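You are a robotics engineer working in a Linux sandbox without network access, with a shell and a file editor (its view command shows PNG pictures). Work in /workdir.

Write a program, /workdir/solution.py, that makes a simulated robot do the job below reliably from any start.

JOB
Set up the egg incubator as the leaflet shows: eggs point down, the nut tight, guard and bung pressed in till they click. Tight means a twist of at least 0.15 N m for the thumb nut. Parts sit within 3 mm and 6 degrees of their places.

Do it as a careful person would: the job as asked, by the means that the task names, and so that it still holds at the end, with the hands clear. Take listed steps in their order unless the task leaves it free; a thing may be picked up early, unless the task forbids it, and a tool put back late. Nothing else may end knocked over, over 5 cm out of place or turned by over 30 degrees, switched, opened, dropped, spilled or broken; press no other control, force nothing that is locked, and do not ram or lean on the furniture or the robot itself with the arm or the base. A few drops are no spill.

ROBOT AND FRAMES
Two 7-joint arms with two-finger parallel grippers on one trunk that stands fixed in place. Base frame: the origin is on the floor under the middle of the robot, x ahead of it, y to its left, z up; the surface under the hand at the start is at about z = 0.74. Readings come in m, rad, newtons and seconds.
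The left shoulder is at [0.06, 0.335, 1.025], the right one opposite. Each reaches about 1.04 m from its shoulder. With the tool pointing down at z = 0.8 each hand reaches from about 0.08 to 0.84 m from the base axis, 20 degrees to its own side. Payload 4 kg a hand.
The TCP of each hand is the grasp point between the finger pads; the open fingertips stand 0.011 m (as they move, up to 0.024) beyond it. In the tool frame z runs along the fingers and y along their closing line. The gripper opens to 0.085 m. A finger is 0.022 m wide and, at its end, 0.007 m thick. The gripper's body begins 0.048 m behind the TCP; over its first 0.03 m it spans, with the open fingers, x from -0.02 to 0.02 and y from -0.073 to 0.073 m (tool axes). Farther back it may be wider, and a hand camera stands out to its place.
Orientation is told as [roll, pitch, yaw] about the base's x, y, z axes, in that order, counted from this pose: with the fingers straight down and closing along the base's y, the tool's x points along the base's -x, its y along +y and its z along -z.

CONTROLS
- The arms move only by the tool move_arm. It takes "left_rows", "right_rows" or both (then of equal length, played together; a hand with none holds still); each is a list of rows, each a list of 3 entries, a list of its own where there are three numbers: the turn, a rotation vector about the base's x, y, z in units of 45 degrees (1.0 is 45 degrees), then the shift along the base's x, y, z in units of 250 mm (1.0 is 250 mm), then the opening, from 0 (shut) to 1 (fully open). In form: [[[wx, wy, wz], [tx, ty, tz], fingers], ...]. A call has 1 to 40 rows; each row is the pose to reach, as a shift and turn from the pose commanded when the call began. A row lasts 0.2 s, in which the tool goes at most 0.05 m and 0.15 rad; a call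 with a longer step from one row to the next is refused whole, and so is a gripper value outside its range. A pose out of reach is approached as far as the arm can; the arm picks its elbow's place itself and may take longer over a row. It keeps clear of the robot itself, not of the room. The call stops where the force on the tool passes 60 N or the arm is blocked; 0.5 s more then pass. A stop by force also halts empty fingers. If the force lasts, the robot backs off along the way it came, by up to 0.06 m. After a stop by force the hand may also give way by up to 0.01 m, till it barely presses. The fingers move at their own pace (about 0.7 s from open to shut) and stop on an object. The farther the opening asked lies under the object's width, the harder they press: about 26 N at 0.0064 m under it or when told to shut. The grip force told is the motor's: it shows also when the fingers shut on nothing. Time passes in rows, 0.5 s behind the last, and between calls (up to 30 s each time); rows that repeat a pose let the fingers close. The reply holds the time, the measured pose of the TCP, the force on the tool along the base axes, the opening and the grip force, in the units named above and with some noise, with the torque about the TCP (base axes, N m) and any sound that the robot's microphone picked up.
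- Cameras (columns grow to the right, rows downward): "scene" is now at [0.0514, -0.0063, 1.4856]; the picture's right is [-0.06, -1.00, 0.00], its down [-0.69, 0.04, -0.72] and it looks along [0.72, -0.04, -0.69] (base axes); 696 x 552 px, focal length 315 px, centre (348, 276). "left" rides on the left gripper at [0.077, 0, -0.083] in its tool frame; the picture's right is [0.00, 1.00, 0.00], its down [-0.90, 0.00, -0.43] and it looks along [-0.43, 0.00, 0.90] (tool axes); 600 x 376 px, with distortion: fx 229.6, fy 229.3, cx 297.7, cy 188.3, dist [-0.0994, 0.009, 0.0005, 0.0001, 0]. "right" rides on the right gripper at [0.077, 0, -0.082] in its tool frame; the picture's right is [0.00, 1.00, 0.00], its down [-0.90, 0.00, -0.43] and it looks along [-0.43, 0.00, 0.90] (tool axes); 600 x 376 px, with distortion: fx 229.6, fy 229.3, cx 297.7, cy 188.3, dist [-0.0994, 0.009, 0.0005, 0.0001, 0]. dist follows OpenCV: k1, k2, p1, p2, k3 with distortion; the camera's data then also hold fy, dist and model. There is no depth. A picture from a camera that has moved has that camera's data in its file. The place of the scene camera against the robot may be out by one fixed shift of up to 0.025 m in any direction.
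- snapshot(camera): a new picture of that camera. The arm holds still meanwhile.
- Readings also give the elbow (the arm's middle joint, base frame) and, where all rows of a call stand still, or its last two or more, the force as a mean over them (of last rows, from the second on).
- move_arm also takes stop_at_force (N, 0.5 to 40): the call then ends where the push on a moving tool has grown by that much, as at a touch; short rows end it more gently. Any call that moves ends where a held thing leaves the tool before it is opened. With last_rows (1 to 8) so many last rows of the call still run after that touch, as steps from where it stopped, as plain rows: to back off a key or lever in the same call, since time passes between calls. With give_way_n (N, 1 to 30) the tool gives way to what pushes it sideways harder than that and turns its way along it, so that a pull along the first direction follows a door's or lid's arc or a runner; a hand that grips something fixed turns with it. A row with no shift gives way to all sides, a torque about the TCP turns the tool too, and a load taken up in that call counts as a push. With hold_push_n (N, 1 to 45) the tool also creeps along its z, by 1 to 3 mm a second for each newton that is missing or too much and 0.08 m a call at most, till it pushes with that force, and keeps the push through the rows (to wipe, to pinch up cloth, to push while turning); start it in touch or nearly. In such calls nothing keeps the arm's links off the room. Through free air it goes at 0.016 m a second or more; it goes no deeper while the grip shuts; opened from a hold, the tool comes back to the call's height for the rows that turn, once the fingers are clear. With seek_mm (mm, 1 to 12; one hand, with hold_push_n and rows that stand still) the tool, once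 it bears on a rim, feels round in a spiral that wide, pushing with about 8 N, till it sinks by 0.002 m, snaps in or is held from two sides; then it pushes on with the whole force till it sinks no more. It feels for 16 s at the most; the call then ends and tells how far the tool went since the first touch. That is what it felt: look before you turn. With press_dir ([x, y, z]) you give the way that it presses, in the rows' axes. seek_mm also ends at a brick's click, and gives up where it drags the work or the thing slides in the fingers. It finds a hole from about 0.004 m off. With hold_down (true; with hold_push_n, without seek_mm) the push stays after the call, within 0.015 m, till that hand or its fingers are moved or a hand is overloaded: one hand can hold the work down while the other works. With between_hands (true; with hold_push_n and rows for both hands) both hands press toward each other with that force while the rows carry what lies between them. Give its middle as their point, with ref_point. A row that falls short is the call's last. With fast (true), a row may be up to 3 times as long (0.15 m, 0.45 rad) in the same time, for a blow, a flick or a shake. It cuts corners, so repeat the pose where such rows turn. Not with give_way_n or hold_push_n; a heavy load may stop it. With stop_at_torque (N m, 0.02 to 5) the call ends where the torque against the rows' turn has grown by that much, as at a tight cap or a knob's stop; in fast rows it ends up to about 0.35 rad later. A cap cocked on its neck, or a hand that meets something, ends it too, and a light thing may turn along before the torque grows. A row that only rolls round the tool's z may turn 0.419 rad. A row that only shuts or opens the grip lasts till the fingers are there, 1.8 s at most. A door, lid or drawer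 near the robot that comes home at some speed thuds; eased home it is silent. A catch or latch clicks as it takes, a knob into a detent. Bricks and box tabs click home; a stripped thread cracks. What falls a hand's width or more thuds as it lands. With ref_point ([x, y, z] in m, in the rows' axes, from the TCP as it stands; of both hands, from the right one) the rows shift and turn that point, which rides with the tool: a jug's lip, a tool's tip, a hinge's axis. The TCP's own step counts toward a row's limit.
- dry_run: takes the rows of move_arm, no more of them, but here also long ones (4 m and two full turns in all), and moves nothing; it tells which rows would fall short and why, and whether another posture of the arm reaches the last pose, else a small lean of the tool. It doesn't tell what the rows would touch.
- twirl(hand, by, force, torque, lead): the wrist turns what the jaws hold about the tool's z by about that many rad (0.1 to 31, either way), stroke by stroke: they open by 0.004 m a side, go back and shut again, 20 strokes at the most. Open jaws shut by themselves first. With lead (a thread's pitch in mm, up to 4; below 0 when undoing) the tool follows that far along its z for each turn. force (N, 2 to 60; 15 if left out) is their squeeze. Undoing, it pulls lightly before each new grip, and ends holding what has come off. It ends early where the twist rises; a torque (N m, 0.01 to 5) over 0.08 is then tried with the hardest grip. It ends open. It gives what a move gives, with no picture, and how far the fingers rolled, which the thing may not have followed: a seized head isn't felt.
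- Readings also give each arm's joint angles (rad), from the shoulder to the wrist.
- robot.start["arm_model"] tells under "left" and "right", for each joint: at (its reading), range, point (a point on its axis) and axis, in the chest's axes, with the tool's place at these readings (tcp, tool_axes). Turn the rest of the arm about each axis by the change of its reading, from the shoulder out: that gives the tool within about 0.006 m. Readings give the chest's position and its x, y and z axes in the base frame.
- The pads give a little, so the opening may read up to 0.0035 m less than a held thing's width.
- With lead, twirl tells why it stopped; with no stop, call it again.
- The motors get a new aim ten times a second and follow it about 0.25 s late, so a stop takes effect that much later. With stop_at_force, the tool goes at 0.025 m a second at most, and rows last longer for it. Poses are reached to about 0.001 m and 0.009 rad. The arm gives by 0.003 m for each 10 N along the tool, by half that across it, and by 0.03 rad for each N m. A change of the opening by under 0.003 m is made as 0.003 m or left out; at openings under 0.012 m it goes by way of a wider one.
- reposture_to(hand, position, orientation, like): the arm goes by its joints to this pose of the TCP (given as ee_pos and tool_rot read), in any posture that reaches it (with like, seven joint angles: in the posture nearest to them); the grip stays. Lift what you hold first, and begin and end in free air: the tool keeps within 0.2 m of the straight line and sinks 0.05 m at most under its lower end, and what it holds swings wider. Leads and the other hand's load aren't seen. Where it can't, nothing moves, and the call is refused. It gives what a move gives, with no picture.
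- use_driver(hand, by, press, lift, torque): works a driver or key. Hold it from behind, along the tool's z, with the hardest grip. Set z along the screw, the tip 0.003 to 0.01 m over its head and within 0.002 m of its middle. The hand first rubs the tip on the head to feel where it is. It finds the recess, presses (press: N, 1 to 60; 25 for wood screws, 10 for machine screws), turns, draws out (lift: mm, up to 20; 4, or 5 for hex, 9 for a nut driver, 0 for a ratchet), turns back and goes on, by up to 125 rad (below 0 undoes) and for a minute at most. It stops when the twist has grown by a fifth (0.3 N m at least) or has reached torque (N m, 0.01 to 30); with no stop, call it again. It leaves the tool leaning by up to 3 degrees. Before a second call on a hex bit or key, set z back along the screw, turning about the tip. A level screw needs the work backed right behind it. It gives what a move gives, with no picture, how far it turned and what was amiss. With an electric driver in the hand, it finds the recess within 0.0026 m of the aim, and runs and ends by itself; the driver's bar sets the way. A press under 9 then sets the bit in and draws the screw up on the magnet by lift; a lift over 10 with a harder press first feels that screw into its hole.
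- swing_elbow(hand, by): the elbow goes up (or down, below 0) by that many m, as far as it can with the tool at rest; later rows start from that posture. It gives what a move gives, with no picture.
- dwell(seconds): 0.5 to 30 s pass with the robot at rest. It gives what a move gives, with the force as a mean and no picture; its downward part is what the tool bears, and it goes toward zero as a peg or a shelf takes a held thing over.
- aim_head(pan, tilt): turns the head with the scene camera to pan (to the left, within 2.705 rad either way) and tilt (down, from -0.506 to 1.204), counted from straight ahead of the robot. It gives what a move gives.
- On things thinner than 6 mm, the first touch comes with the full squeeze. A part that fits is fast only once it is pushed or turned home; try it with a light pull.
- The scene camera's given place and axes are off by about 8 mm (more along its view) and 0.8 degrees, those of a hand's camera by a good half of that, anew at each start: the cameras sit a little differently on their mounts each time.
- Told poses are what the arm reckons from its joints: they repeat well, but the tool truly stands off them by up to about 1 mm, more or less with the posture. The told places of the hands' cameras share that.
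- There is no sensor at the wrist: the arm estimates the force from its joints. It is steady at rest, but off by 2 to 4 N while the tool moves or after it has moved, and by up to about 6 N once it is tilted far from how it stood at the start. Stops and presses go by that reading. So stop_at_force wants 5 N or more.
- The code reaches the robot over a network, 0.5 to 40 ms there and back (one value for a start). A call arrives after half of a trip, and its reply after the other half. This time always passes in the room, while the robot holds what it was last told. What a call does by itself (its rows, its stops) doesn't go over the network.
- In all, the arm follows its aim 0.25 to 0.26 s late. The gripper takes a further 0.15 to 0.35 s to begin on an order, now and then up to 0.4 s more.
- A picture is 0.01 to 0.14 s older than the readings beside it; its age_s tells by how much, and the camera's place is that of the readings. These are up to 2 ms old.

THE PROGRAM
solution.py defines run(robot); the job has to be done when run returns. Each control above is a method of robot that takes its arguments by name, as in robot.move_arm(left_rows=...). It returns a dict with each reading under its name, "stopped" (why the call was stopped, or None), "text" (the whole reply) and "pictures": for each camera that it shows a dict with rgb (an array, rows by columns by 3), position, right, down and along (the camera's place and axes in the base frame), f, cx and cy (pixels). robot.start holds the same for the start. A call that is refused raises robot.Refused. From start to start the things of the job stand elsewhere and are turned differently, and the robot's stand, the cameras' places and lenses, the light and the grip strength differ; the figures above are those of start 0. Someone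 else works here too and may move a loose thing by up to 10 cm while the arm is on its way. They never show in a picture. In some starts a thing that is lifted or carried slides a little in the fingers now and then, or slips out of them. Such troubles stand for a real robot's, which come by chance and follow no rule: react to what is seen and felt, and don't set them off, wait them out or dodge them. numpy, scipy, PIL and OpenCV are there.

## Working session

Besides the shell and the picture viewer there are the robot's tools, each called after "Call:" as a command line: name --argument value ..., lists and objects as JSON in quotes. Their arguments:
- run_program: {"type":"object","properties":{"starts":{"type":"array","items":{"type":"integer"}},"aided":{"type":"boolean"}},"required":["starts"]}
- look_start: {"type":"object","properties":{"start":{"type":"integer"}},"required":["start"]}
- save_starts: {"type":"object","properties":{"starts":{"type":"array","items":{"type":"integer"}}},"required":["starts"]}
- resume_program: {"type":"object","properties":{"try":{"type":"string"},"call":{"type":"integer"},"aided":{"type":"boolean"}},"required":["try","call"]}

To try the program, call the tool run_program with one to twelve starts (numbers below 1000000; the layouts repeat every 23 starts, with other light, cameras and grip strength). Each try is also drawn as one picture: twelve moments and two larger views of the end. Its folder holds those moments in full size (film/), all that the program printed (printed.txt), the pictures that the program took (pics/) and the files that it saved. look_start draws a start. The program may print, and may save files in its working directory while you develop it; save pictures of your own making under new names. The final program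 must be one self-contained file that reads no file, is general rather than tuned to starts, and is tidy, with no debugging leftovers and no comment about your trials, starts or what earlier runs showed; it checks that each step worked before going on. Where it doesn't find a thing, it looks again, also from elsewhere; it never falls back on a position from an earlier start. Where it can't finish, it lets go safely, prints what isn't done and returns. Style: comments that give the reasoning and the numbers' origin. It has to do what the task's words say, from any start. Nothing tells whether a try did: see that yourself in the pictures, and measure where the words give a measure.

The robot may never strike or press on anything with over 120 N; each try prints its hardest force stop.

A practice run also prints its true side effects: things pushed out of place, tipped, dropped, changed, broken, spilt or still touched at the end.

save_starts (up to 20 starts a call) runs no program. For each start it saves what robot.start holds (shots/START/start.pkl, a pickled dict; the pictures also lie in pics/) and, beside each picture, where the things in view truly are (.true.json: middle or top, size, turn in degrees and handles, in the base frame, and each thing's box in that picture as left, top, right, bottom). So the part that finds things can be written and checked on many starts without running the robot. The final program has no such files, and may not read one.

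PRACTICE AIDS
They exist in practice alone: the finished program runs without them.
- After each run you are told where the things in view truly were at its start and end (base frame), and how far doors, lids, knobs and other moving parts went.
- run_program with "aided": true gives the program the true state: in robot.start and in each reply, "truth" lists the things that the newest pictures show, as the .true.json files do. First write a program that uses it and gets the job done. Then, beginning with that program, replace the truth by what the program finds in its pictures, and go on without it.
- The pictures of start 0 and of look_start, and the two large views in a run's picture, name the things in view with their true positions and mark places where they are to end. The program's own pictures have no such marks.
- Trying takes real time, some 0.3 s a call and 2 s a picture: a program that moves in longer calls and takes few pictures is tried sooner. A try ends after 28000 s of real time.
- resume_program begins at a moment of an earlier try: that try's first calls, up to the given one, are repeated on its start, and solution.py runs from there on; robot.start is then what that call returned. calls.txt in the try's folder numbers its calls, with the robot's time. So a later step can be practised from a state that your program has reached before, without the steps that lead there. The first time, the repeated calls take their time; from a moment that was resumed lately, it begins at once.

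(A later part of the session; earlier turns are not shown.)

```bash
cd /workdir; for s in 0 2 8 17; do echo == $s; sed -n '/STEP 1 /,$p' runs/010_start$s/log.txt | grep -E 'load|inspect|lower|PLAN|PRINT|LOST|force.: (25|33)' | cut -c6-215 | head -17; done
```

```text
== 0
  46.5 PLAN pot (422.1,-21.3,740.0) left cost 1.2 pitch 0 w 46 room 12 Seat (604.1,142.8,762.0) t0 0.2s
  70.9 load pot:0.00(604.9,143.5,831.6) t0.1 err(-0.0,-0.5,0.6) T0 slip (-0.5,0.0,0.6) (0.2,-0.4,0.0) illus (-0.7,0.1,0.5) (-0.2,-0.7,-0.0) 
  72.3 load pot:0.00(602.7,142.4,784.7) t0.1 err(-0.2,-0.6,0.7) T0 slip (-0.6,0.1,0.7) (0.1,-0.5,0.0) illus (-0.7,0.1,0.5) (-0.2,-0.7,-0.0) 
  77.5 lower pot True before (-0.0,-0.1,11.3) (0.0,0.1,-0.1) after (0.5,0.4,-0.1) F (-2.4,2.4,5.8) 
  80.8 inspect pot:0.82(604.4,143.9,762.1) t0.7 err(0.4,0.7,0.1) T0 off seat (0.5,0.8,0.0) dyaw 0.0
  80.8 PLAN guard (448.3,-101.4,740.0) left cost 1.4 pitch 0 w 16 room 12 Seat (604.4,143.9,792.1) t0 0.1s
  93.4 load guard:0.00(605.3,144.6,861.8) t0.2 err(0.3,0.6,-0.7) T0 slip (0.5,0.1,-0.6) (-0.1,-0.3,-0.0) illus (-0.1,0.1,0.2) (0.1,-0.1,0.0) 
  94.7 load guard:0.00(604.2,143.6,812.4) t0.3 err(0.2,-0.4,-0.1) T1 slip (0.9,0.1,-1.0) (-0.1,-0.5,0.0) illus (-0.1,0.1,0.2) (0.1,-0.1,0.0) 
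  99.5 lower guard True before (-0.2,-0.2,9.0) (0.3,-0.1,-0.3) after (0.7,-0.0,1.1) F (-1.9,1.7,5.3) 
 102.3 inspect guard:0.87(604.6,142.7,794.1) t0.9 err(-0.6,-0.2,0.6) T0 off seat (-0.0,-0.5,2.0) dyaw -0.0
 115.0    . move_ l 20 {'stop_at_force': 25} (606.0,143.3,840.5) (0.3,0.2,-150.0) F (-4.9,2.7,20.5) op 0.0 15.7 q    ['heard: snap']
 118.0 PLAN plate (543.0,-241.3,740.0) right cost 0.3 pitch 0 w 16 room 12 Seat (597.7,13.1,782.1) t0 0.3s
 137.8 load plate:0.00(597.8,13.1,851.7) t0.1 err(0.8,0.1,-0.3) T0 dy-0.5 slip (0.4,-0.1,-0.2) (-0.1,-0.2,-0.1) illus (-0.2,0.0,-0.0) (-0.1,-0.4,-0.0) 
 139.1 load plate:0.00(599.2,13.5,818.7) t0.1 err(0.2,0.5,-0.3) T0 dy0.0 slip (0.4,-0.2,-0.3) (-0.0,-0.1,-0.1) illus (-0.2,0.0,-0.0) (-0.1,-0.4,-0.0) 
 145.8 lower plate True before (-0.6,-0.3,24.4) (0.1,0.1,0.1) after (-0.1,-0.4,-0.0) F (-1.3,-1.3,2.3) stop
 148.7 inspect plate:0.76(599.2,13.6,782.1) t0.4 err(0.3,0.7,0.1) T0 dy0.4 off seat (0.4,0.4,0.1) dyaw 0.2
 148.7 PLAN nut (739.9,-105.4,740.0) right cost 0.7 pitch 7 w 26 room 12 Seat (597.4,-17.7,788.0) t0 0.3s
== 2
  45.6 PLAN pot (508.7,67.9,740.0) right cost 1.4 pitch 0 w 46 room 12 Seat (596.9,-142.3,762.0) t0 0.2s
  79.1 load pot:0.00(596.6,-142.6,831.9) t0.3 err(0.7,-0.6,0.9) T0 slip (0.3,-0.3,-0.1) (0.1,0.3,-0.0) illus (-0.6,-0.1,0.5) (-0.1,-0.9,-0.0) 
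  80.6 load pot:0.00(598.2,-143.0,783.3) t0.2 err(1.2,-0.9,1.3) T0 slip (0.1,-0.2,0.0) (0.1,0.3,0.0) illus (-0.6,-0.1,0.5) (-0.1,-0.9,-0.0) 
  85.9 lower pot True before (0.5,-0.5,11.5) (-0.0,-0.3,-0.4) after (-0.2,-0.2,0.8) F (-0.7,-0.1,1.2) stop
  88.8 inspect pot:0.76(598.0,-142.8,762.7) t0.5 err(0.1,-0.8,0.7) T0 off seat (-0.9,0.3,0.7) dyaw 0.0
  88.8 PLAN guard (693.2,-1.7,740.0) right cost 1.3 pitch 7 w 16 room 12 Seat (598.0,-142.8,792.7) t0 0.1s
 101.8 load guard:0.00(597.6,-143.3,863.1) t0.1 err(-0.5,-0.3,0.6) T0 slip (2.1,0.2,-1.6) (-0.1,0.1,0.0) illus (0.1,-0.0,-0.0) (-0.1,-0.3,-0.0) APPLIED guard:0.00(599.3,-144.2,864.9) t0.3 err(1.2,-1.2,2.4) T0
 103.3 load guard:0.00(598.6,-142.6,812.6) t0.3 err(1.6,-1.5,2.1) T0 slip (-0.3,0.0,0.4) (-0.1,-0.2,-0.0) illus (0.1,-0.0,-0.0) (-0.1,-0.3,-0.0) 
 108.4 lower guard True before (0.1,-0.1,9.2) (-0.1,0.3,0.1) after (0.7,0.1,2.6) F (0.3,0.6,0.6) stop
 111.3 inspect guard:0.72(598.6,-141.9,794.4) t0.3 err(0.7,-0.8,0.9) T0 off seat (0.1,1.1,1.6) dyaw -0.0
 121.9    . move_ r 20 {'stop_at_force': 25} (599.7,-141.7,840.4) (0.0,0.3,-150.1) F (-4.6,-1.5,19.4) op 0.0 19.3 q    ['heard: snap']
 125.2 PLAN plate (522.3,-350.7,740.0) right cost 0.0 pitch 0 w 16 room 12 Seat (470.7,-163.6,781.9) t0 0.3s
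 137.7 PRINT Trying again: the plate slipped out of the fingers.
 146.5 PRINT Traceback (most recent call last):
aise Trouble(f'the {arm.load.kind} slipped out of the fingers')
== 8
  53.6 PLAN pot (704.9,-28.4,740.0) right cost 1.6 pitch 7 w 46 room 12 Seat (578.0,-114.3,762.0) t0 0.2s
  81.4 load pot:0.00(577.6,-115.2,831.6) t0.3 err(0.6,-0.1,0.6) T0 slip (-0.1,-0.1,-0.0) (0.1,0.2,-0.0) illus (-0.7,0.1,0.5) (0.1,-1.2,0.0) 
  82.9 load pot:0.00(578.1,-114.1,783.9) t0.2 err(0.1,-0.2,-0.1) T0 slip (-0.7,-0.0,0.4) (0.0,-0.5,-0.0) illus (-0.7,0.1,0.5) (0.1,-1.2,0.0) 
  88.0 lower pot True before (-0.2,0.3,11.0) (0.3,-0.2,0.1) after (0.3,-0.4,0.3) F (-1.7,0.6,6.3) 
  91.3 inspect pot:0.75(577.8,-115.4,762.2) t0.6 err(-0.0,-0.4,0.2) T0 off seat (-1.2,-0.6,0.3) dyaw -0.0
  91.3 PLAN guard (741.5,43.1,740.0) left cost 2.1 pitch 15 w 16 room 12 Seat (577.8,-115.4,792.2) t0 0.1s
 111.5 load guard:0.00(577.2,-115.2,861.4) t0.4 err(0.3,0.8,0.9) T1 slip (-0.2,-0.0,0.8) (0.0,-1.7,0.0) illus (-0.0,0.0,-0.3) (-0.0,0.6,0.0) 
 112.9 load guard:0.00(579.2,-114.6,811.9) t0.1 err(0.2,0.4,0.4) T1 slip (-0.1,-0.0,0.7) (-0.0,-1.9,-0.0) illus (-0.0,0.0,-0.3) (-0.0,0.6,0.0) 
 117.8 lower guard True before (0.2,-1.2,9.3) (-0.1,-0.2,-0.3) after (0.7,0.4,1.2) F (0.4,-0.6,2.2) 
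 120.7 inspect guard:0.85(579.1,-114.4,794.0) t0.6 err(-0.0,0.6,0.5) T0 off seat (0.4,0.5,1.7) dyaw 0.0
 130.1    . move_ l 20 {'stop_at_force': 25} (583.0,-122.7,842.1) (0.0,8.2,105.0) F (-5.4,0.9,15.0) op 0.0 33.5 q    
 142.0    . move_ l 20 {'stop_at_force': 33} (581.9,-123.0,842.0) (-0.3,8.3,104.9) F (-1.9,0.2,16.3) op 0.0 33.4 q    
 149.5 PRINT Stopped: the left arm refused to move (42 is not a number from 0.5 to 40) at the guard
== 17
 107.8 PLAN pot (507.4,260.2,740.0) left cost 1.3 pitch 0 w 46 room 12 Seat (586.8,-66.0,762.0) t0 0.2s
 128.9 load pot:0.00(586.7,-66.4,832.0) t0.2 err(-0.2,-0.3,-0.0) T0 slip (-0.1,0.0,-0.1) (0.0,-0.1,0.0) illus (-0.6,0.1,0.5) (-0.1,-0.9,-0.0) 
 130.4 load pot:0.00(586.9,-66.5,783.5) t0.2 err(-0.1,-0.4,-0.5) T0 slip (0.1,0.1,-0.2) (-0.0,-0.1,0.0) illus (-0.6,0.1,0.5) (-0.1,-0.9,-0.0) 
 135.6 lower pot True before (-0.2,-0.5,10.6) (-0.2,0.1,-0.3) after (0.8,0.1,0.0) F (-1.7,0.5,3.7) 
 138.9 inspect pot:0.80(587.2,-66.1,761.9) t0.6 err(-0.6,-0.2,-0.1) T0 off seat (-0.1,1.2,-0.1) dyaw -0.0
 138.9 PLAN guard (335.3,19.8,740.0) left cost 1.5 pitch -7 w 16 room 12 Seat (587.2,-66.1,791.9) t0 0.2s
 153.3 load guard:0.00(586.9,-65.8,860.9) t0.4 err(-0.1,0.3,0.4) T1 slip (0.3,0.1,0.9) (0.1,-4.0,0.0) illus (1.0,-0.0,-1.8) (-0.1,1.1,-0.0) APPLIED guard:0.00(586.7,-66.4,860.0) t4.3 err(0.1,0.5,-0.5) T1
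 154.8 load guard:0.00(588.5,-66.8,813.1) t0.1 err(0.4,0.2,-0.4) T4 slip (0.2,0.1,-0.5) (0.0,-0.9,-0.0) illus (1.0,-0.0,-1.8) (-0.1,1.1,-0.0) 
 159.8 lower guard True before (-0.1,-0.1,9.5) (0.0,0.5,-0.0) after (0.4,-0.4,1.6) F (-0.2,-1.3,3.4) 
 163.1 inspect guard:0.82(588.1,-66.0,793.8) t1.2 err(0.1,0.3,0.3) T0 off seat (0.4,0.6,2.0) dyaw 0.0
 173.3    . move_ l 20 {'stop_at_force': 25} (589.3,-66.7,841.4) (0.4,0.2,-150.4) F (-5.5,1.9,18.3) op 0.0 25.6 q    
 185.7    . move_ l 20 {'stop_at_force': 33} (589.3,-67.3,841.1) (0.4,0.3,-150.4) F (-3.0,1.4,19.7) op 0.0 28.6 q    
 193.8 PRINT Stopped: the left arm refused to move (42 is not a number from 0.5 to 40) at the guard
```

```bash
cd /workdir && sed -n '/STEP 3 /,$p' runs/010_start2/log.txt | cut -c1-330 | head -24; echo; sed -n '/STEP 2 /,$p' runs/010_start8/log.txt | sed -n '/inspect/,$p' | cut -c1-200 | head -14; echo; grep -n -E 'calib|refit.*base' runs/010_start17/log.txt | head -4 | cut -c1-170
```

```text
  83  125.2 STEP 3 the egg plate cpu 14 real 129
  83  125.2 PLAN plate (522.3,-350.7,740.0) right cost 0.0 pitch 0 w 16 room 12 Seat (470.7,-163.6,781.9) t0 0.3s
  84  127.5    . move_ r 7  (553.2,-352.8,844.2) (0.2,-0.2,-138.2) F (0.6,0.3,0.4) op 28.0 0.1 q    
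  85  127.5 look right
  85  127.5 refit [85] plate:0.86(523.2,-350.7,740.0) t0.0 err(0.2,-0.7,0.0) T0 dy-0.4 moved (0.9,0.0,0.0)
  86  128.6    . move_ r 2  (553.6,-352.2,830.0) (0.0,0.0,-138.4) F (-0.2,0.9,0.5) op 28.0 0.0 q    
  87  129.5    . move_ r 2  (554.5,-352.2,819.3) (0.0,0.0,-138.4) F (-0.4,-0.4,-0.7) op 28.0 0.1 q    
  88  132.2    . move_ r 11 {'stop_at_force': 10} (554.4,-352.4,774.4) (0.0,0.0,-138.5) F (-0.4,-0.5,-0.4) op 28.0 0.1 q    
  89  132.2 look right
  89  132.2 refit [89] plate:0.79(523.1,-350.9,740.0) t0.0 err(0.1,-0.9,0.0) T0 dy-0.4 moved (-0.1,-0.2,0.0)
  89  132.2 refit [85, 89] plate:0.82(523.1,-350.8,739.9) t0.0 err(0.1,-0.8,-0.1) T0 dy-0.4 moved (-0.1,-0.2,-0.1)
  90  134.6    . move_ r 1  (554.5,-352.4,774.6) (0.0,0.0,-138.5) F (-0.5,0.0,0.3) op 15.5 16.5 q    
  91  136.3    . move_ r 6  (554.4,-353.0,844.3) (0.1,0.0,-138.5) F (0.1,0.0,-2.4) op 15.5 17.0 q    
  92  137.7    . move_ r 8  (540.8,-302.5,870.4) (0.0,0.1,-135.3) F (0.2,-0.3,0.0) op 2.7 0.1 q (-0.1,0.6,-0.2,1.6,0.2,0.9,0.6)  stopped in row 4 (right hand): the held thing left the tool; the commanded pose is now the measured one 
  92  137.7 PRINT Trying again: the plate slipped out of the fingers.
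  93  138.6    . move_ r 1  (540.6,-302.7,870.4) (0.0,0.1,-135.3) F (0.2,-0.5,-0.4) op 23.2 0.0 q    
  94  139.8    . move_ r 3  (540.2,-303.2,900.2) (0.0,0.1,-135.3) F (0.9,1.3,-1.2) op 23.2 0.0 q    
  95  142.6    . move_ r 11  (510.0,-302.1,939.8) (0.3,-0.1,-65.8) F (-0.1,0.3,-0.8) op 85.3 0.1 q (-0.3,0.5,-0.6,1.6,0.3,1.1,1.7)   
  96  142.6 look right
  97  146.5    . move_ r 16  (509.6,-302.3,940.0) (-0.4,0.1,-175.9) F (-0.3,0.4,-0.7) op 85.3 0.1 q (-0.0,0.4,-0.1,1.7,0.0,1.0,-0.0)   
  98  146.5 look right
  98  146.5 PRINT Traceback (most recent call last):
  File "solution.py", line 1454, in install
    part, seat = self.insert(arm, plan.goal)

  76  120.7 inspect guard:0.85(579.1,-114.4,794.0) t0.6 err(-0.0,0.6,0.5) T0 off seat (0.4,0.5,1.7) dyaw 0.0
  77  122.1    . move_ l 4  (581.0,-121.4,914.6) (-0.1,8.0,105.0) F (-0.7,1.0,-0.6) op 12.5 0.1 q    
  78  122.1 look left
  78  122.1 refit [78] guard:0.88(579.4,-114.6,794.0) t0.0 err(0.4,0.4,0.5) T0 moved (0.3,-0.2,0.0)
  79  123.1    . move_ l 1  (581.0,-121.3,914.4) (-0.1,8.0,105.0) F (-0.7,0.9,-0.5) op 0.0 35.7 q    
  80  124.6    . move_ l 5  (581.1,-122.3,854.4) (0.0,8.0,105.0) F (-1.9,-0.2,0.2) op 0.0 34.8 q    
  81  125.5    . move_ l 2  (581.1,-122.1,848.1) (0.0,8.0,105.0) F (-0.7,-0.6,0.6) op 0.0 35.4 q    
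  82  130.1    . move_ l 20 {'stop_at_force': 25} (583.0,-122.7,842.1) (0.0,8.2,105.0) F (-5.4,0.9,15.0) op 0.0 33.5 q    
  83  131.4    . move_ l 4  (581.1,-120.7,842.9) (0.2,7.9,105.1) F (-1.5,-0.4,1.9) op 0.0 34.2 q    
  84  133.1    . move_ l 6  (580.5,-120.2,901.6) (0.3,7.9,105.1) F (-0.9,-1.3,-0.7) op 0.0 35.4 q    
  85  134.1    . move_ l 2  (580.8,-123.4,914.3) (-0.2,8.1,105.0) F (-0.4,-0.2,-0.5) op 12.0 0.1 q    
  86  134.1 look left
  86  134.1 refit [86] guard:0.86(578.2,-114.3,794.0) t0.0 err(0.2,-0.3,0.5) T0 moved (-1.2,0.3,0.0)
  87  135.3    . move_ l 1  (581.2,-122.2,914.2) (-0.2,8.1,105.0) F (-0.1,0.1,-1.1) op 0.0 35.4 q    

35:  33   46.5 calib right base:0.82(544.4,24.7,740.0) t0.0 err(-0.6,0.7,0.0) T0 dy0.2 (-0.4,0.5,-1.6,4.0,-3.0,6.1)
51:  48   68.5 calib left base:0.89(544.2,24.5,740.0) t0.0 err(-0.8,0.5,0.0) T0 dy0.2 (-0.2,6.4,-8.4,-1.6,-5.0,9.5)
103:  78  128.9 refit [78] base:0.87(544.4,24.0,740.2) t0.0 err(-0.6,0.0,0.2) T0 dy0.2 moved (0.2,-0.5,0.2)
107:  80  130.4 refit [78, 80] base:0.79(544.4,24.1,739.9) t0.0 err(-0.6,0.1,-0.1) T0 dy0.2 moved (-0.1,0.1,-0.3)
```

```bash
cd /workdir && ls && wc -l src/*.py && cat src/p1_shapes.py
```

```text
__pycache__
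build.sh
dev
log.txt
pics
runs
shots
solution.py
src
start0
tab.py
  101 src/dev_hooks.py
  293 src/p1_shapes.py
  442 src/p2_vision.py
  372 src/p3_arm.py
  469 src/p4_job.py
 1677 total
"""Sets up the egg incubator in the order of its leaflet.

Pot, guard, egg plate, thumb nut, six eggs, cover, bung and thermometer are each found by colour, measured by
fitting their outline to the hand cameras' pictures, carried by whichever hand can do it, and checked in place.
"""
import functools

import cv2
import numpy as np
from scipy.ndimage import gaussian_filter1d
from scipy.spatial.transform import Rotation

MM = 1e-3
DEG = np.pi / 180
TABLE = 0.74
UP = np.array([0.0, 0.0, 1.0])


class Trouble(Exception):
    """A step went wrong; the text says how."""


def turn(vector):
    return Rotation.from_rotvec(vector).as_matrix()


def wrap(angle):
    return (angle + np.pi) % (2 * np.pi) - np.pi


def unit(v):
    return v / np.linalg.norm(v, axis=-1, keepdims=True)


def ramp(x, low, high):
    return np.clip((x - low) / (high - low), 0, 1)


# ---------------------------------------------------------------------------------------------------------------
# Shapes. Sizes are in mm, measured on the parts in close pictures from several sides. A part's origin is the
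# middle of its foot, with z up as it stands in the finished incubator.
# ---------------------------------------------------------------------------------------------------------------

def box(x, y, z0, z1, half_x, half_y):
    """A solid: its middle, its half sizes, whether it is round about z, and the radius of its edges."""
    return [x, y, (z0 + z1) / 2, half_x, half_y, (z1 - z0) / 2, 0, 0]


def drum(x, y, z0, z1, radius, edge=0):
    return [x, y, (z0 + z1) / 2, radius, radius, (z1 - z0) / 2, 1, edge]


def circle(x, y, z, radius, n=40):
    a = np.arange(n) * 2 * np.pi / n
    return np.c_[x + radius * np.cos(a), y + radius * np.sin(a), np.full(n, z)]


def tube(x, y, z0, z1, radius):
    return np.vstack([circle(x, y, z0, radius), circle(x, y, z1, radius)])


def corners(half_x, half_y, *heights):
    return np.array([[i * half_x, j * half_y, z] for z in heights for i in (-1, 1) for j in (-1, 1)], float)


class Outline:
    """The convex outline of some points, and what its edge looks like.

    The picture's `channel` is higher inside than outside if sign is 1, lower if it is -1. `colour` is the part's
    colour beside the edge. Edges lower than `above` lie in the part's own shadow and would bias a fit.
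    """

    def __init__(self, points, channel, colour=None, sign=1, above=-1, gap=3.0):
        self.points = np.asarray(points) * MM
        self.channel, self.colour, self.sign, self.above, self.gap = channel, colour, sign, above * MM, gap


class Shape:
    """A kind of thing: solids to keep clear of, outlines to fit, and the coloured patch that gives it away."""

    def __init__(self, solids, outlines=(), middle=0, patch=None, clear=()):
        table = np.array(solids, float)
        self.centres, self.halves, self.edges = table[:, :3] * MM, table[:, 3:6] * MM, table[:, 7] * MM
        self.round = table[:, 6] > 0
        self.opaque = np.array([k not in clear for k in range(len(table))])
        self.outlines, self.patch = outlines, patch
        self.middle = UP * middle * MM
        self.radius = np.max(np.linalg.norm(np.abs(self.centres - self.middle) + self.halves, axis=1))
        self.low, self.high = (self.centres - self.halves).min(0), (self.centres + self.halves).max(0)

    def distance(self, points, opaque_only=False):
        """Signed distance of points, given in the shape's own frame, from its solids."""
        best = np.full(points.shape[:-1], 1.0)
        for k in np.flatnonzero(self.opaque | (not opaque_only)):
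            d = np.abs(points - self.centres[k])
            half = self.halves[k] - self.edges[k]
            if self.round[k]:
                parts = [np.hypot(d[..., 0], d[..., 1]) - half[0], d[..., 2] - half[2]]
            else:
                parts = [d[..., i] - half[i] for i in range(3)]
            outside = np.sqrt(sum(np.maximum(q, 0) ** 2 for q in parts))
            best = np.minimum(best, outside + np.minimum(np.maximum.reduce(parts), 0) - self.edges[k])
        return best


def skin(centre, half, step):
    """Points on the faces of a box, at most `step` apart."""
    axes = [np.linspace(-h, h, int(np.ceil(2 * h / step)) + 1) for h in half]
    grid = np.stack(np.meshgrid(*axes), -1).reshape(-1, 3)
    return centre + grid[np.any(np.abs(grid) == half, 1)]


def egg_points():
    t = np.linspace(0.1, np.pi - 0.1, 26)
    radii = 21.1 * np.sin(t) * (1 - 0.15 * np.cos(t) + 0.05 * np.cos(t) ** 2)
    return np.vstack([circle(0, 0, z, r, 32) for z, r in zip(27.8 * (1 - np.cos(t)), radii)])


POSTS = [(-57, 0), (117, 0), (61, 0), (61, 51), (61, -51), (-1, 51), (-1, -51)]
EGG_HOLES = [(x, y) for x in (0, -62, 62) for y in (-32, 32)]
STAND_HOLES = [(x, y) for x in (0, -62, 62) for y in (-30, 30)]

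# patch = (colour, height, half length, half width); no half width means that it is round.
SHAPES = {
    'base': Shape(
        [box(0, 0, 0, 22, 140, 80), drum(-100, 0, 22, 30, 27), drum(61, 0, 42, 64, 3)]
        + [box(0, s * 75, 0, 44, 140, 5) for s in (-1, 1)] + [box(s * 135, 0, 0, 44, 5, 80) for s in (-1, 1)]
        + [box(0, s * 78, 0, 50.5, 140, 2) for s in (-1, 1)] + [box(s * 138, 0, 0, 50.5, 2, 80) for s in (-1, 1)]
        + [drum(x, y, 22, 42, 6) for x, y in POSTS] + [drum(-1, s * 51, 42, 53, 3) for s in (-1, 1)],
        [Outline(corners(140, 80, 2, 50.5), 'yellow', 'yellow', above=45, gap=5),
         Outline(tube(-100, 0, 23, 30, 27.3), 'white', above=28),
         Outline(circle(-100, 0, 30, 23.3), 'white', sign=-1)]
        + [Outline(tube(x, y, 23.5, 41.2, 6.3), 'white', above=27) for x, y in POSTS],
        25, ('yellow', 42, 140, 80)),
    'plate': Shape(
        [box(0, 0, 0, 6, 93, 62), drum(-31, 0, 6, 34, 8)],
        [Outline(corners(93, 62, 0, 5.8), 'green', 'green', above=5, gap=5),
         Outline(tube(-31, 0, 6, 34, 8), 'any', above=12)]
        + [Outline(circle(x, y, 5.8, 17.8), 'green', 'green', -1, gap=4) for x, y in EGG_HOLES]
        + [Outline(circle(x, y, 5.8, 3.3), 'green', sign=-1, gap=1.5) for x, y in ((31, 0), (-31, 51), (-31, -51))],
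        10, ('green', 6, 93, 62)),
    'pot': Shape(
        [drum(0, 0, 0, 36, 23)],
        [Outline(tube(0, 0, 0.5, 36, 23), 'blue', 'blue', above=4),
         Outline(circle(0, 0, 36, 19.5), 'light', 'blue', -1)],
        18, ('blue', 25, 24)),
    'guard': Shape(
        [drum(0, 0, 0, 6, 19), drum(0, 0, 6, 9, 23), drum(0, 0, 9, 25, 8)],
        [Outline(circle(0, 0, 9, 23.1), 'white', 'white', gap=2),
         Outline(tube(0, 0, 9, 25, 6.8), 'any', above=14, gap=2)],
        12, ('white', 10, 22)),
    'nut': Shape(
        [drum(0, 0, 0, 8, 8), drum(0, 0, 8, 22, 13)],
        [Outline(tube(0, 0, 8.5, 21.8, 13.2), 'dark', 'black', gap=2),
         Outline(circle(0, 0, 21.8, 3.2), 'dark', gap=1.5)],
        11, ('black', 17, 14)),
    'bung': Shape(
        [drum(0, 0, 0, 6, 11), drum(0, 0, 6, 20, 13.3)],
        [Outline(np.vstack([tube(0, 0, 6, 19, 13.3), circle(0, 0, 20, 12.3)]), 'blue', 'blue', gap=2)],
        10, ('blue', 16, 14)),
    'egg': Shape(
        [drum(0, 0, 9, 55.5, 21.3, 21), drum(0, 0, 0, 34, 16.5, 16)],
        [Outline(egg_points(), 'any', 'shell', gap=2.5)],
        30, ('shell', 32, 21)),
    'cover': Shape(
        [box(0, 0, 0, 68, 135, 75), box(0, 0, 68, 88, 30, 6)],
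        [Outline(corners(29.5, 6, 68, 87.8), 'yellow', 'yellow'),
         Outline(corners(135, 75, 0, 68), 'blue', above=60, gap=6),
         Outline(circle(-100, 0, 68, 17), 'blue'), Outline(circle(-100, 0, 68, 13.4), 'blue', sign=-1),
         Outline(circle(95, 0, 68, 7.3), 'dark', gap=2), Outline(circle(95, 0, 68, 5.4), 'dark', sign=-1, gap=2)],
        44, ('yellow', 84, 30, 8), clear=[0]),
    'thermometer': Shape(
        [drum(0, 0, 33, 46.5, 15), drum(0, 0, 0, 33, 1.8)],
        [Outline(tube(0, 0, 33, 46.3, 14.8), 'any', gap=2), Outline(tube(0, 0, 0.5, 33, 1.6), 'any', gap=2)],
        39.7, ('metal', 18, 12)),
    'stand': Shape(
        [box(0, 0, 0, 30, 93, 60)],
        [Outline(corners(93, 60, 30), 'light', 'wood', gap=5)]
        + [Outline(circle(x, y, 30, 18), 'light', 'wood', -1, gap=4) for x, y in STAND_HOLES],
        15, ('wood', 30, 93, 60)),
    'block': Shape(
        [box(0, 0, 0, 30, 25, 25)],
        [Outline(corners(25, 25, 30), 'light', 'wood'), Outline(circle(0, 0, 30, 2.5), 'dark', gap=1.5)],
        15, ('wood', 30, 25, 25)),
    # The leaflet is an A3 board that leans back on its strut; its origin is the middle of its lower edge.
    # It is found less exactly than the parts, so it is given 10 mm more all round.
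    'leaflet': Shape([box(55, 0, 0, 300, 65, 222)], middle=150),
}


class Thing:
    """A shape at a place: axes R and origin p in the robot's base frame."""

    def __init__(self, kind, R, p, shape=None):
        self.kind, self.R, self.p = kind, np.array(R, float), np.array(p, float)
        self.shape = shape or SHAPES[kind]
        self.score = self.seen = self.evidence = 0.0      # how pictures bear it out: see rate

    def copy(self):
        return Thing(self.kind, self.R, self.p, self.shape)

    def at(self, *mm):
        return self.p + self.R @ np.array(mm) * MM

    @property
    def middle(self):
        return self.p + self.R @ self.shape.middle

    @property
    def yaw(self):
        return np.arctan2(self.R[1, 0], self.R[0, 0])

    @property
    def tilt(self):
        return np.arccos(np.clip(self.R[2, 2], -1, 1))

    def shift(self, by, rotation=np.zeros(3)):
        """Moves the thing and turns it about its middle."""
        middle = self.middle + by
        self.R = turn(rotation) @ self.R
        self.p = middle - self.R @ self.shape.middle

    def distance(self, points, opaque_only=False):
        return self.shape.distance((points - self.p) @ self.R, opaque_only)

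    def gap(self, points, far=40 * MM):
        """As distance, but quick for many points, since it doesn't tell how much more than `far` it is."""
        gaps = np.full(points.shape[:-1], far)
        near = np.sum((points - self.middle) ** 2, -1) < (self.shape.radius + far) ** 2
        local = (points[near] - self.p) @ self.R
        boxed = np.all((local > self.shape.low - far) & (local < self.shape.high + far), 1)
        near[near] = boxed
        gaps[near] = np.minimum(self.shape.distance(local[boxed]), far)
        return gaps

    def moved(self, R, p):
        """This thing in an outer frame, in which its present frame has axes R and origin p."""
        return Thing(self.kind, R @ self.R, p + R @ self.p, self.shape)

    def seen_from(self, R, p):
        """This thing in the frame with axes R and origin p."""
        return self.moved(R.T, -R.T @ p)


# How each kind can rest on the table: the tilt of its axis (degrees) and the height of its middle (mm).
# A lying egg dips its point by 11 degrees; the thermometer lies on the rim of its head or stands on its dial.
RESTS = {'egg': [(0, 30), (79, 20.7)], 'thermometer': [(90, 15), (180, 7)], 'pot': [(0, 18), (90, 23), (180, 18)],
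         'nut': [(0, 11), (90, 13), (180, 11)], 'bung': [(0, 10), (90, 13.3), (180, 10)]}


def resting(kind, xy, yaw=0.0, rest=None):
    """A thing on the table with its middle over xy; if it lies, its top points along yaw."""
    tilt, height = rest or (0, SHAPES[kind].middle[2] / MM)
    R = turn(UP * yaw) @ turn([0, tilt * DEG, 0])
    return Thing(kind, R, np.array([xy[0], xy[1], TABLE + height * MM]) - R @ SHAPES[kind].middle)


def holder_seats(kind, things):
    """Eggs may sit in the stand, sunk till their points are 12 mm over the table, the thermometer in its block."""
    seats = {('egg', 'stand'): [(x, y, 12) for x, y in STAND_HOLES], ('thermometer', 'block'): [(0, 0, 4)]}
    return [Thing(kind, np.eye(3), holder.at(*seat)) for holder in things for seat in seats.get((kind, holder.kind), [])]


def finger_reach(opening):
    """How far the fingertips stand beyond the TCP: they swing on 57 mm links, from 11 mm open to 24 mm shut."""
    swing = (opening / 2 - 5 * MM) / (57.15 * MM)
    return min(24 * MM, 11 * MM + 57.15 * MM * (np.sqrt(1 - swing ** 2) - 0.755))


def hand_solids(opening):
    """The hand in its tool frame (mm), measured with the other hand's camera; the fingers come first."""
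    face, tip = opening / 2 / MM, finger_reach(opening) / MM

    def span(side, y0, y1, z0, z1, half_x):
        return box(0, side * (y0 + y1) / 2, z0, z1, half_x, (y1 - y0) / 2)

    fingers = [solid for s in (-1, 1) for solid in (
        span(s, face, face + 7.5, tip - 38, tip, 11), span(s, face + 7, face + 13.5, tip - 40, tip - 6, 7),
        span(s, face, face + 17, tip - 50, tip - 35, 14), span(s, face + 5, face + 32, tip - 58, tip - 42, 14),
        span(s, 10, min(70, face + 44), -92, tip - 54, 19))]
    return fingers + [box(0, 0, -100, -48, 21, 38), drum(0, 0, -230, -100, 39), box(-45, 0, -121, -83, 10, 19),
                      box(83, 0, -115, -82, 17, 16), box(60, 0, -172, -135, 25, 46)]


def hand_points(opening):
    """Points on the hand's surface (tool frame) for tests of clearance: close together on the fingers' ends,
    and 4 mm outside the rest, which is less well known and swings farther."""
    points = []
    for k, solid in enumerate(np.array(hand_solids(opening), float)):
        centre, half = solid[:3], solid[3:6]
        grid = skin(centre, half, 8) if k < 10 and k % 5 < 2 else skin(centre, half + 4 * (k % 5 == 4 or k > 9), 26)
        points.append(grid[grid[:, 2] > centre[2] + half[2] - 45])
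    return np.vstack(points) * MM
```

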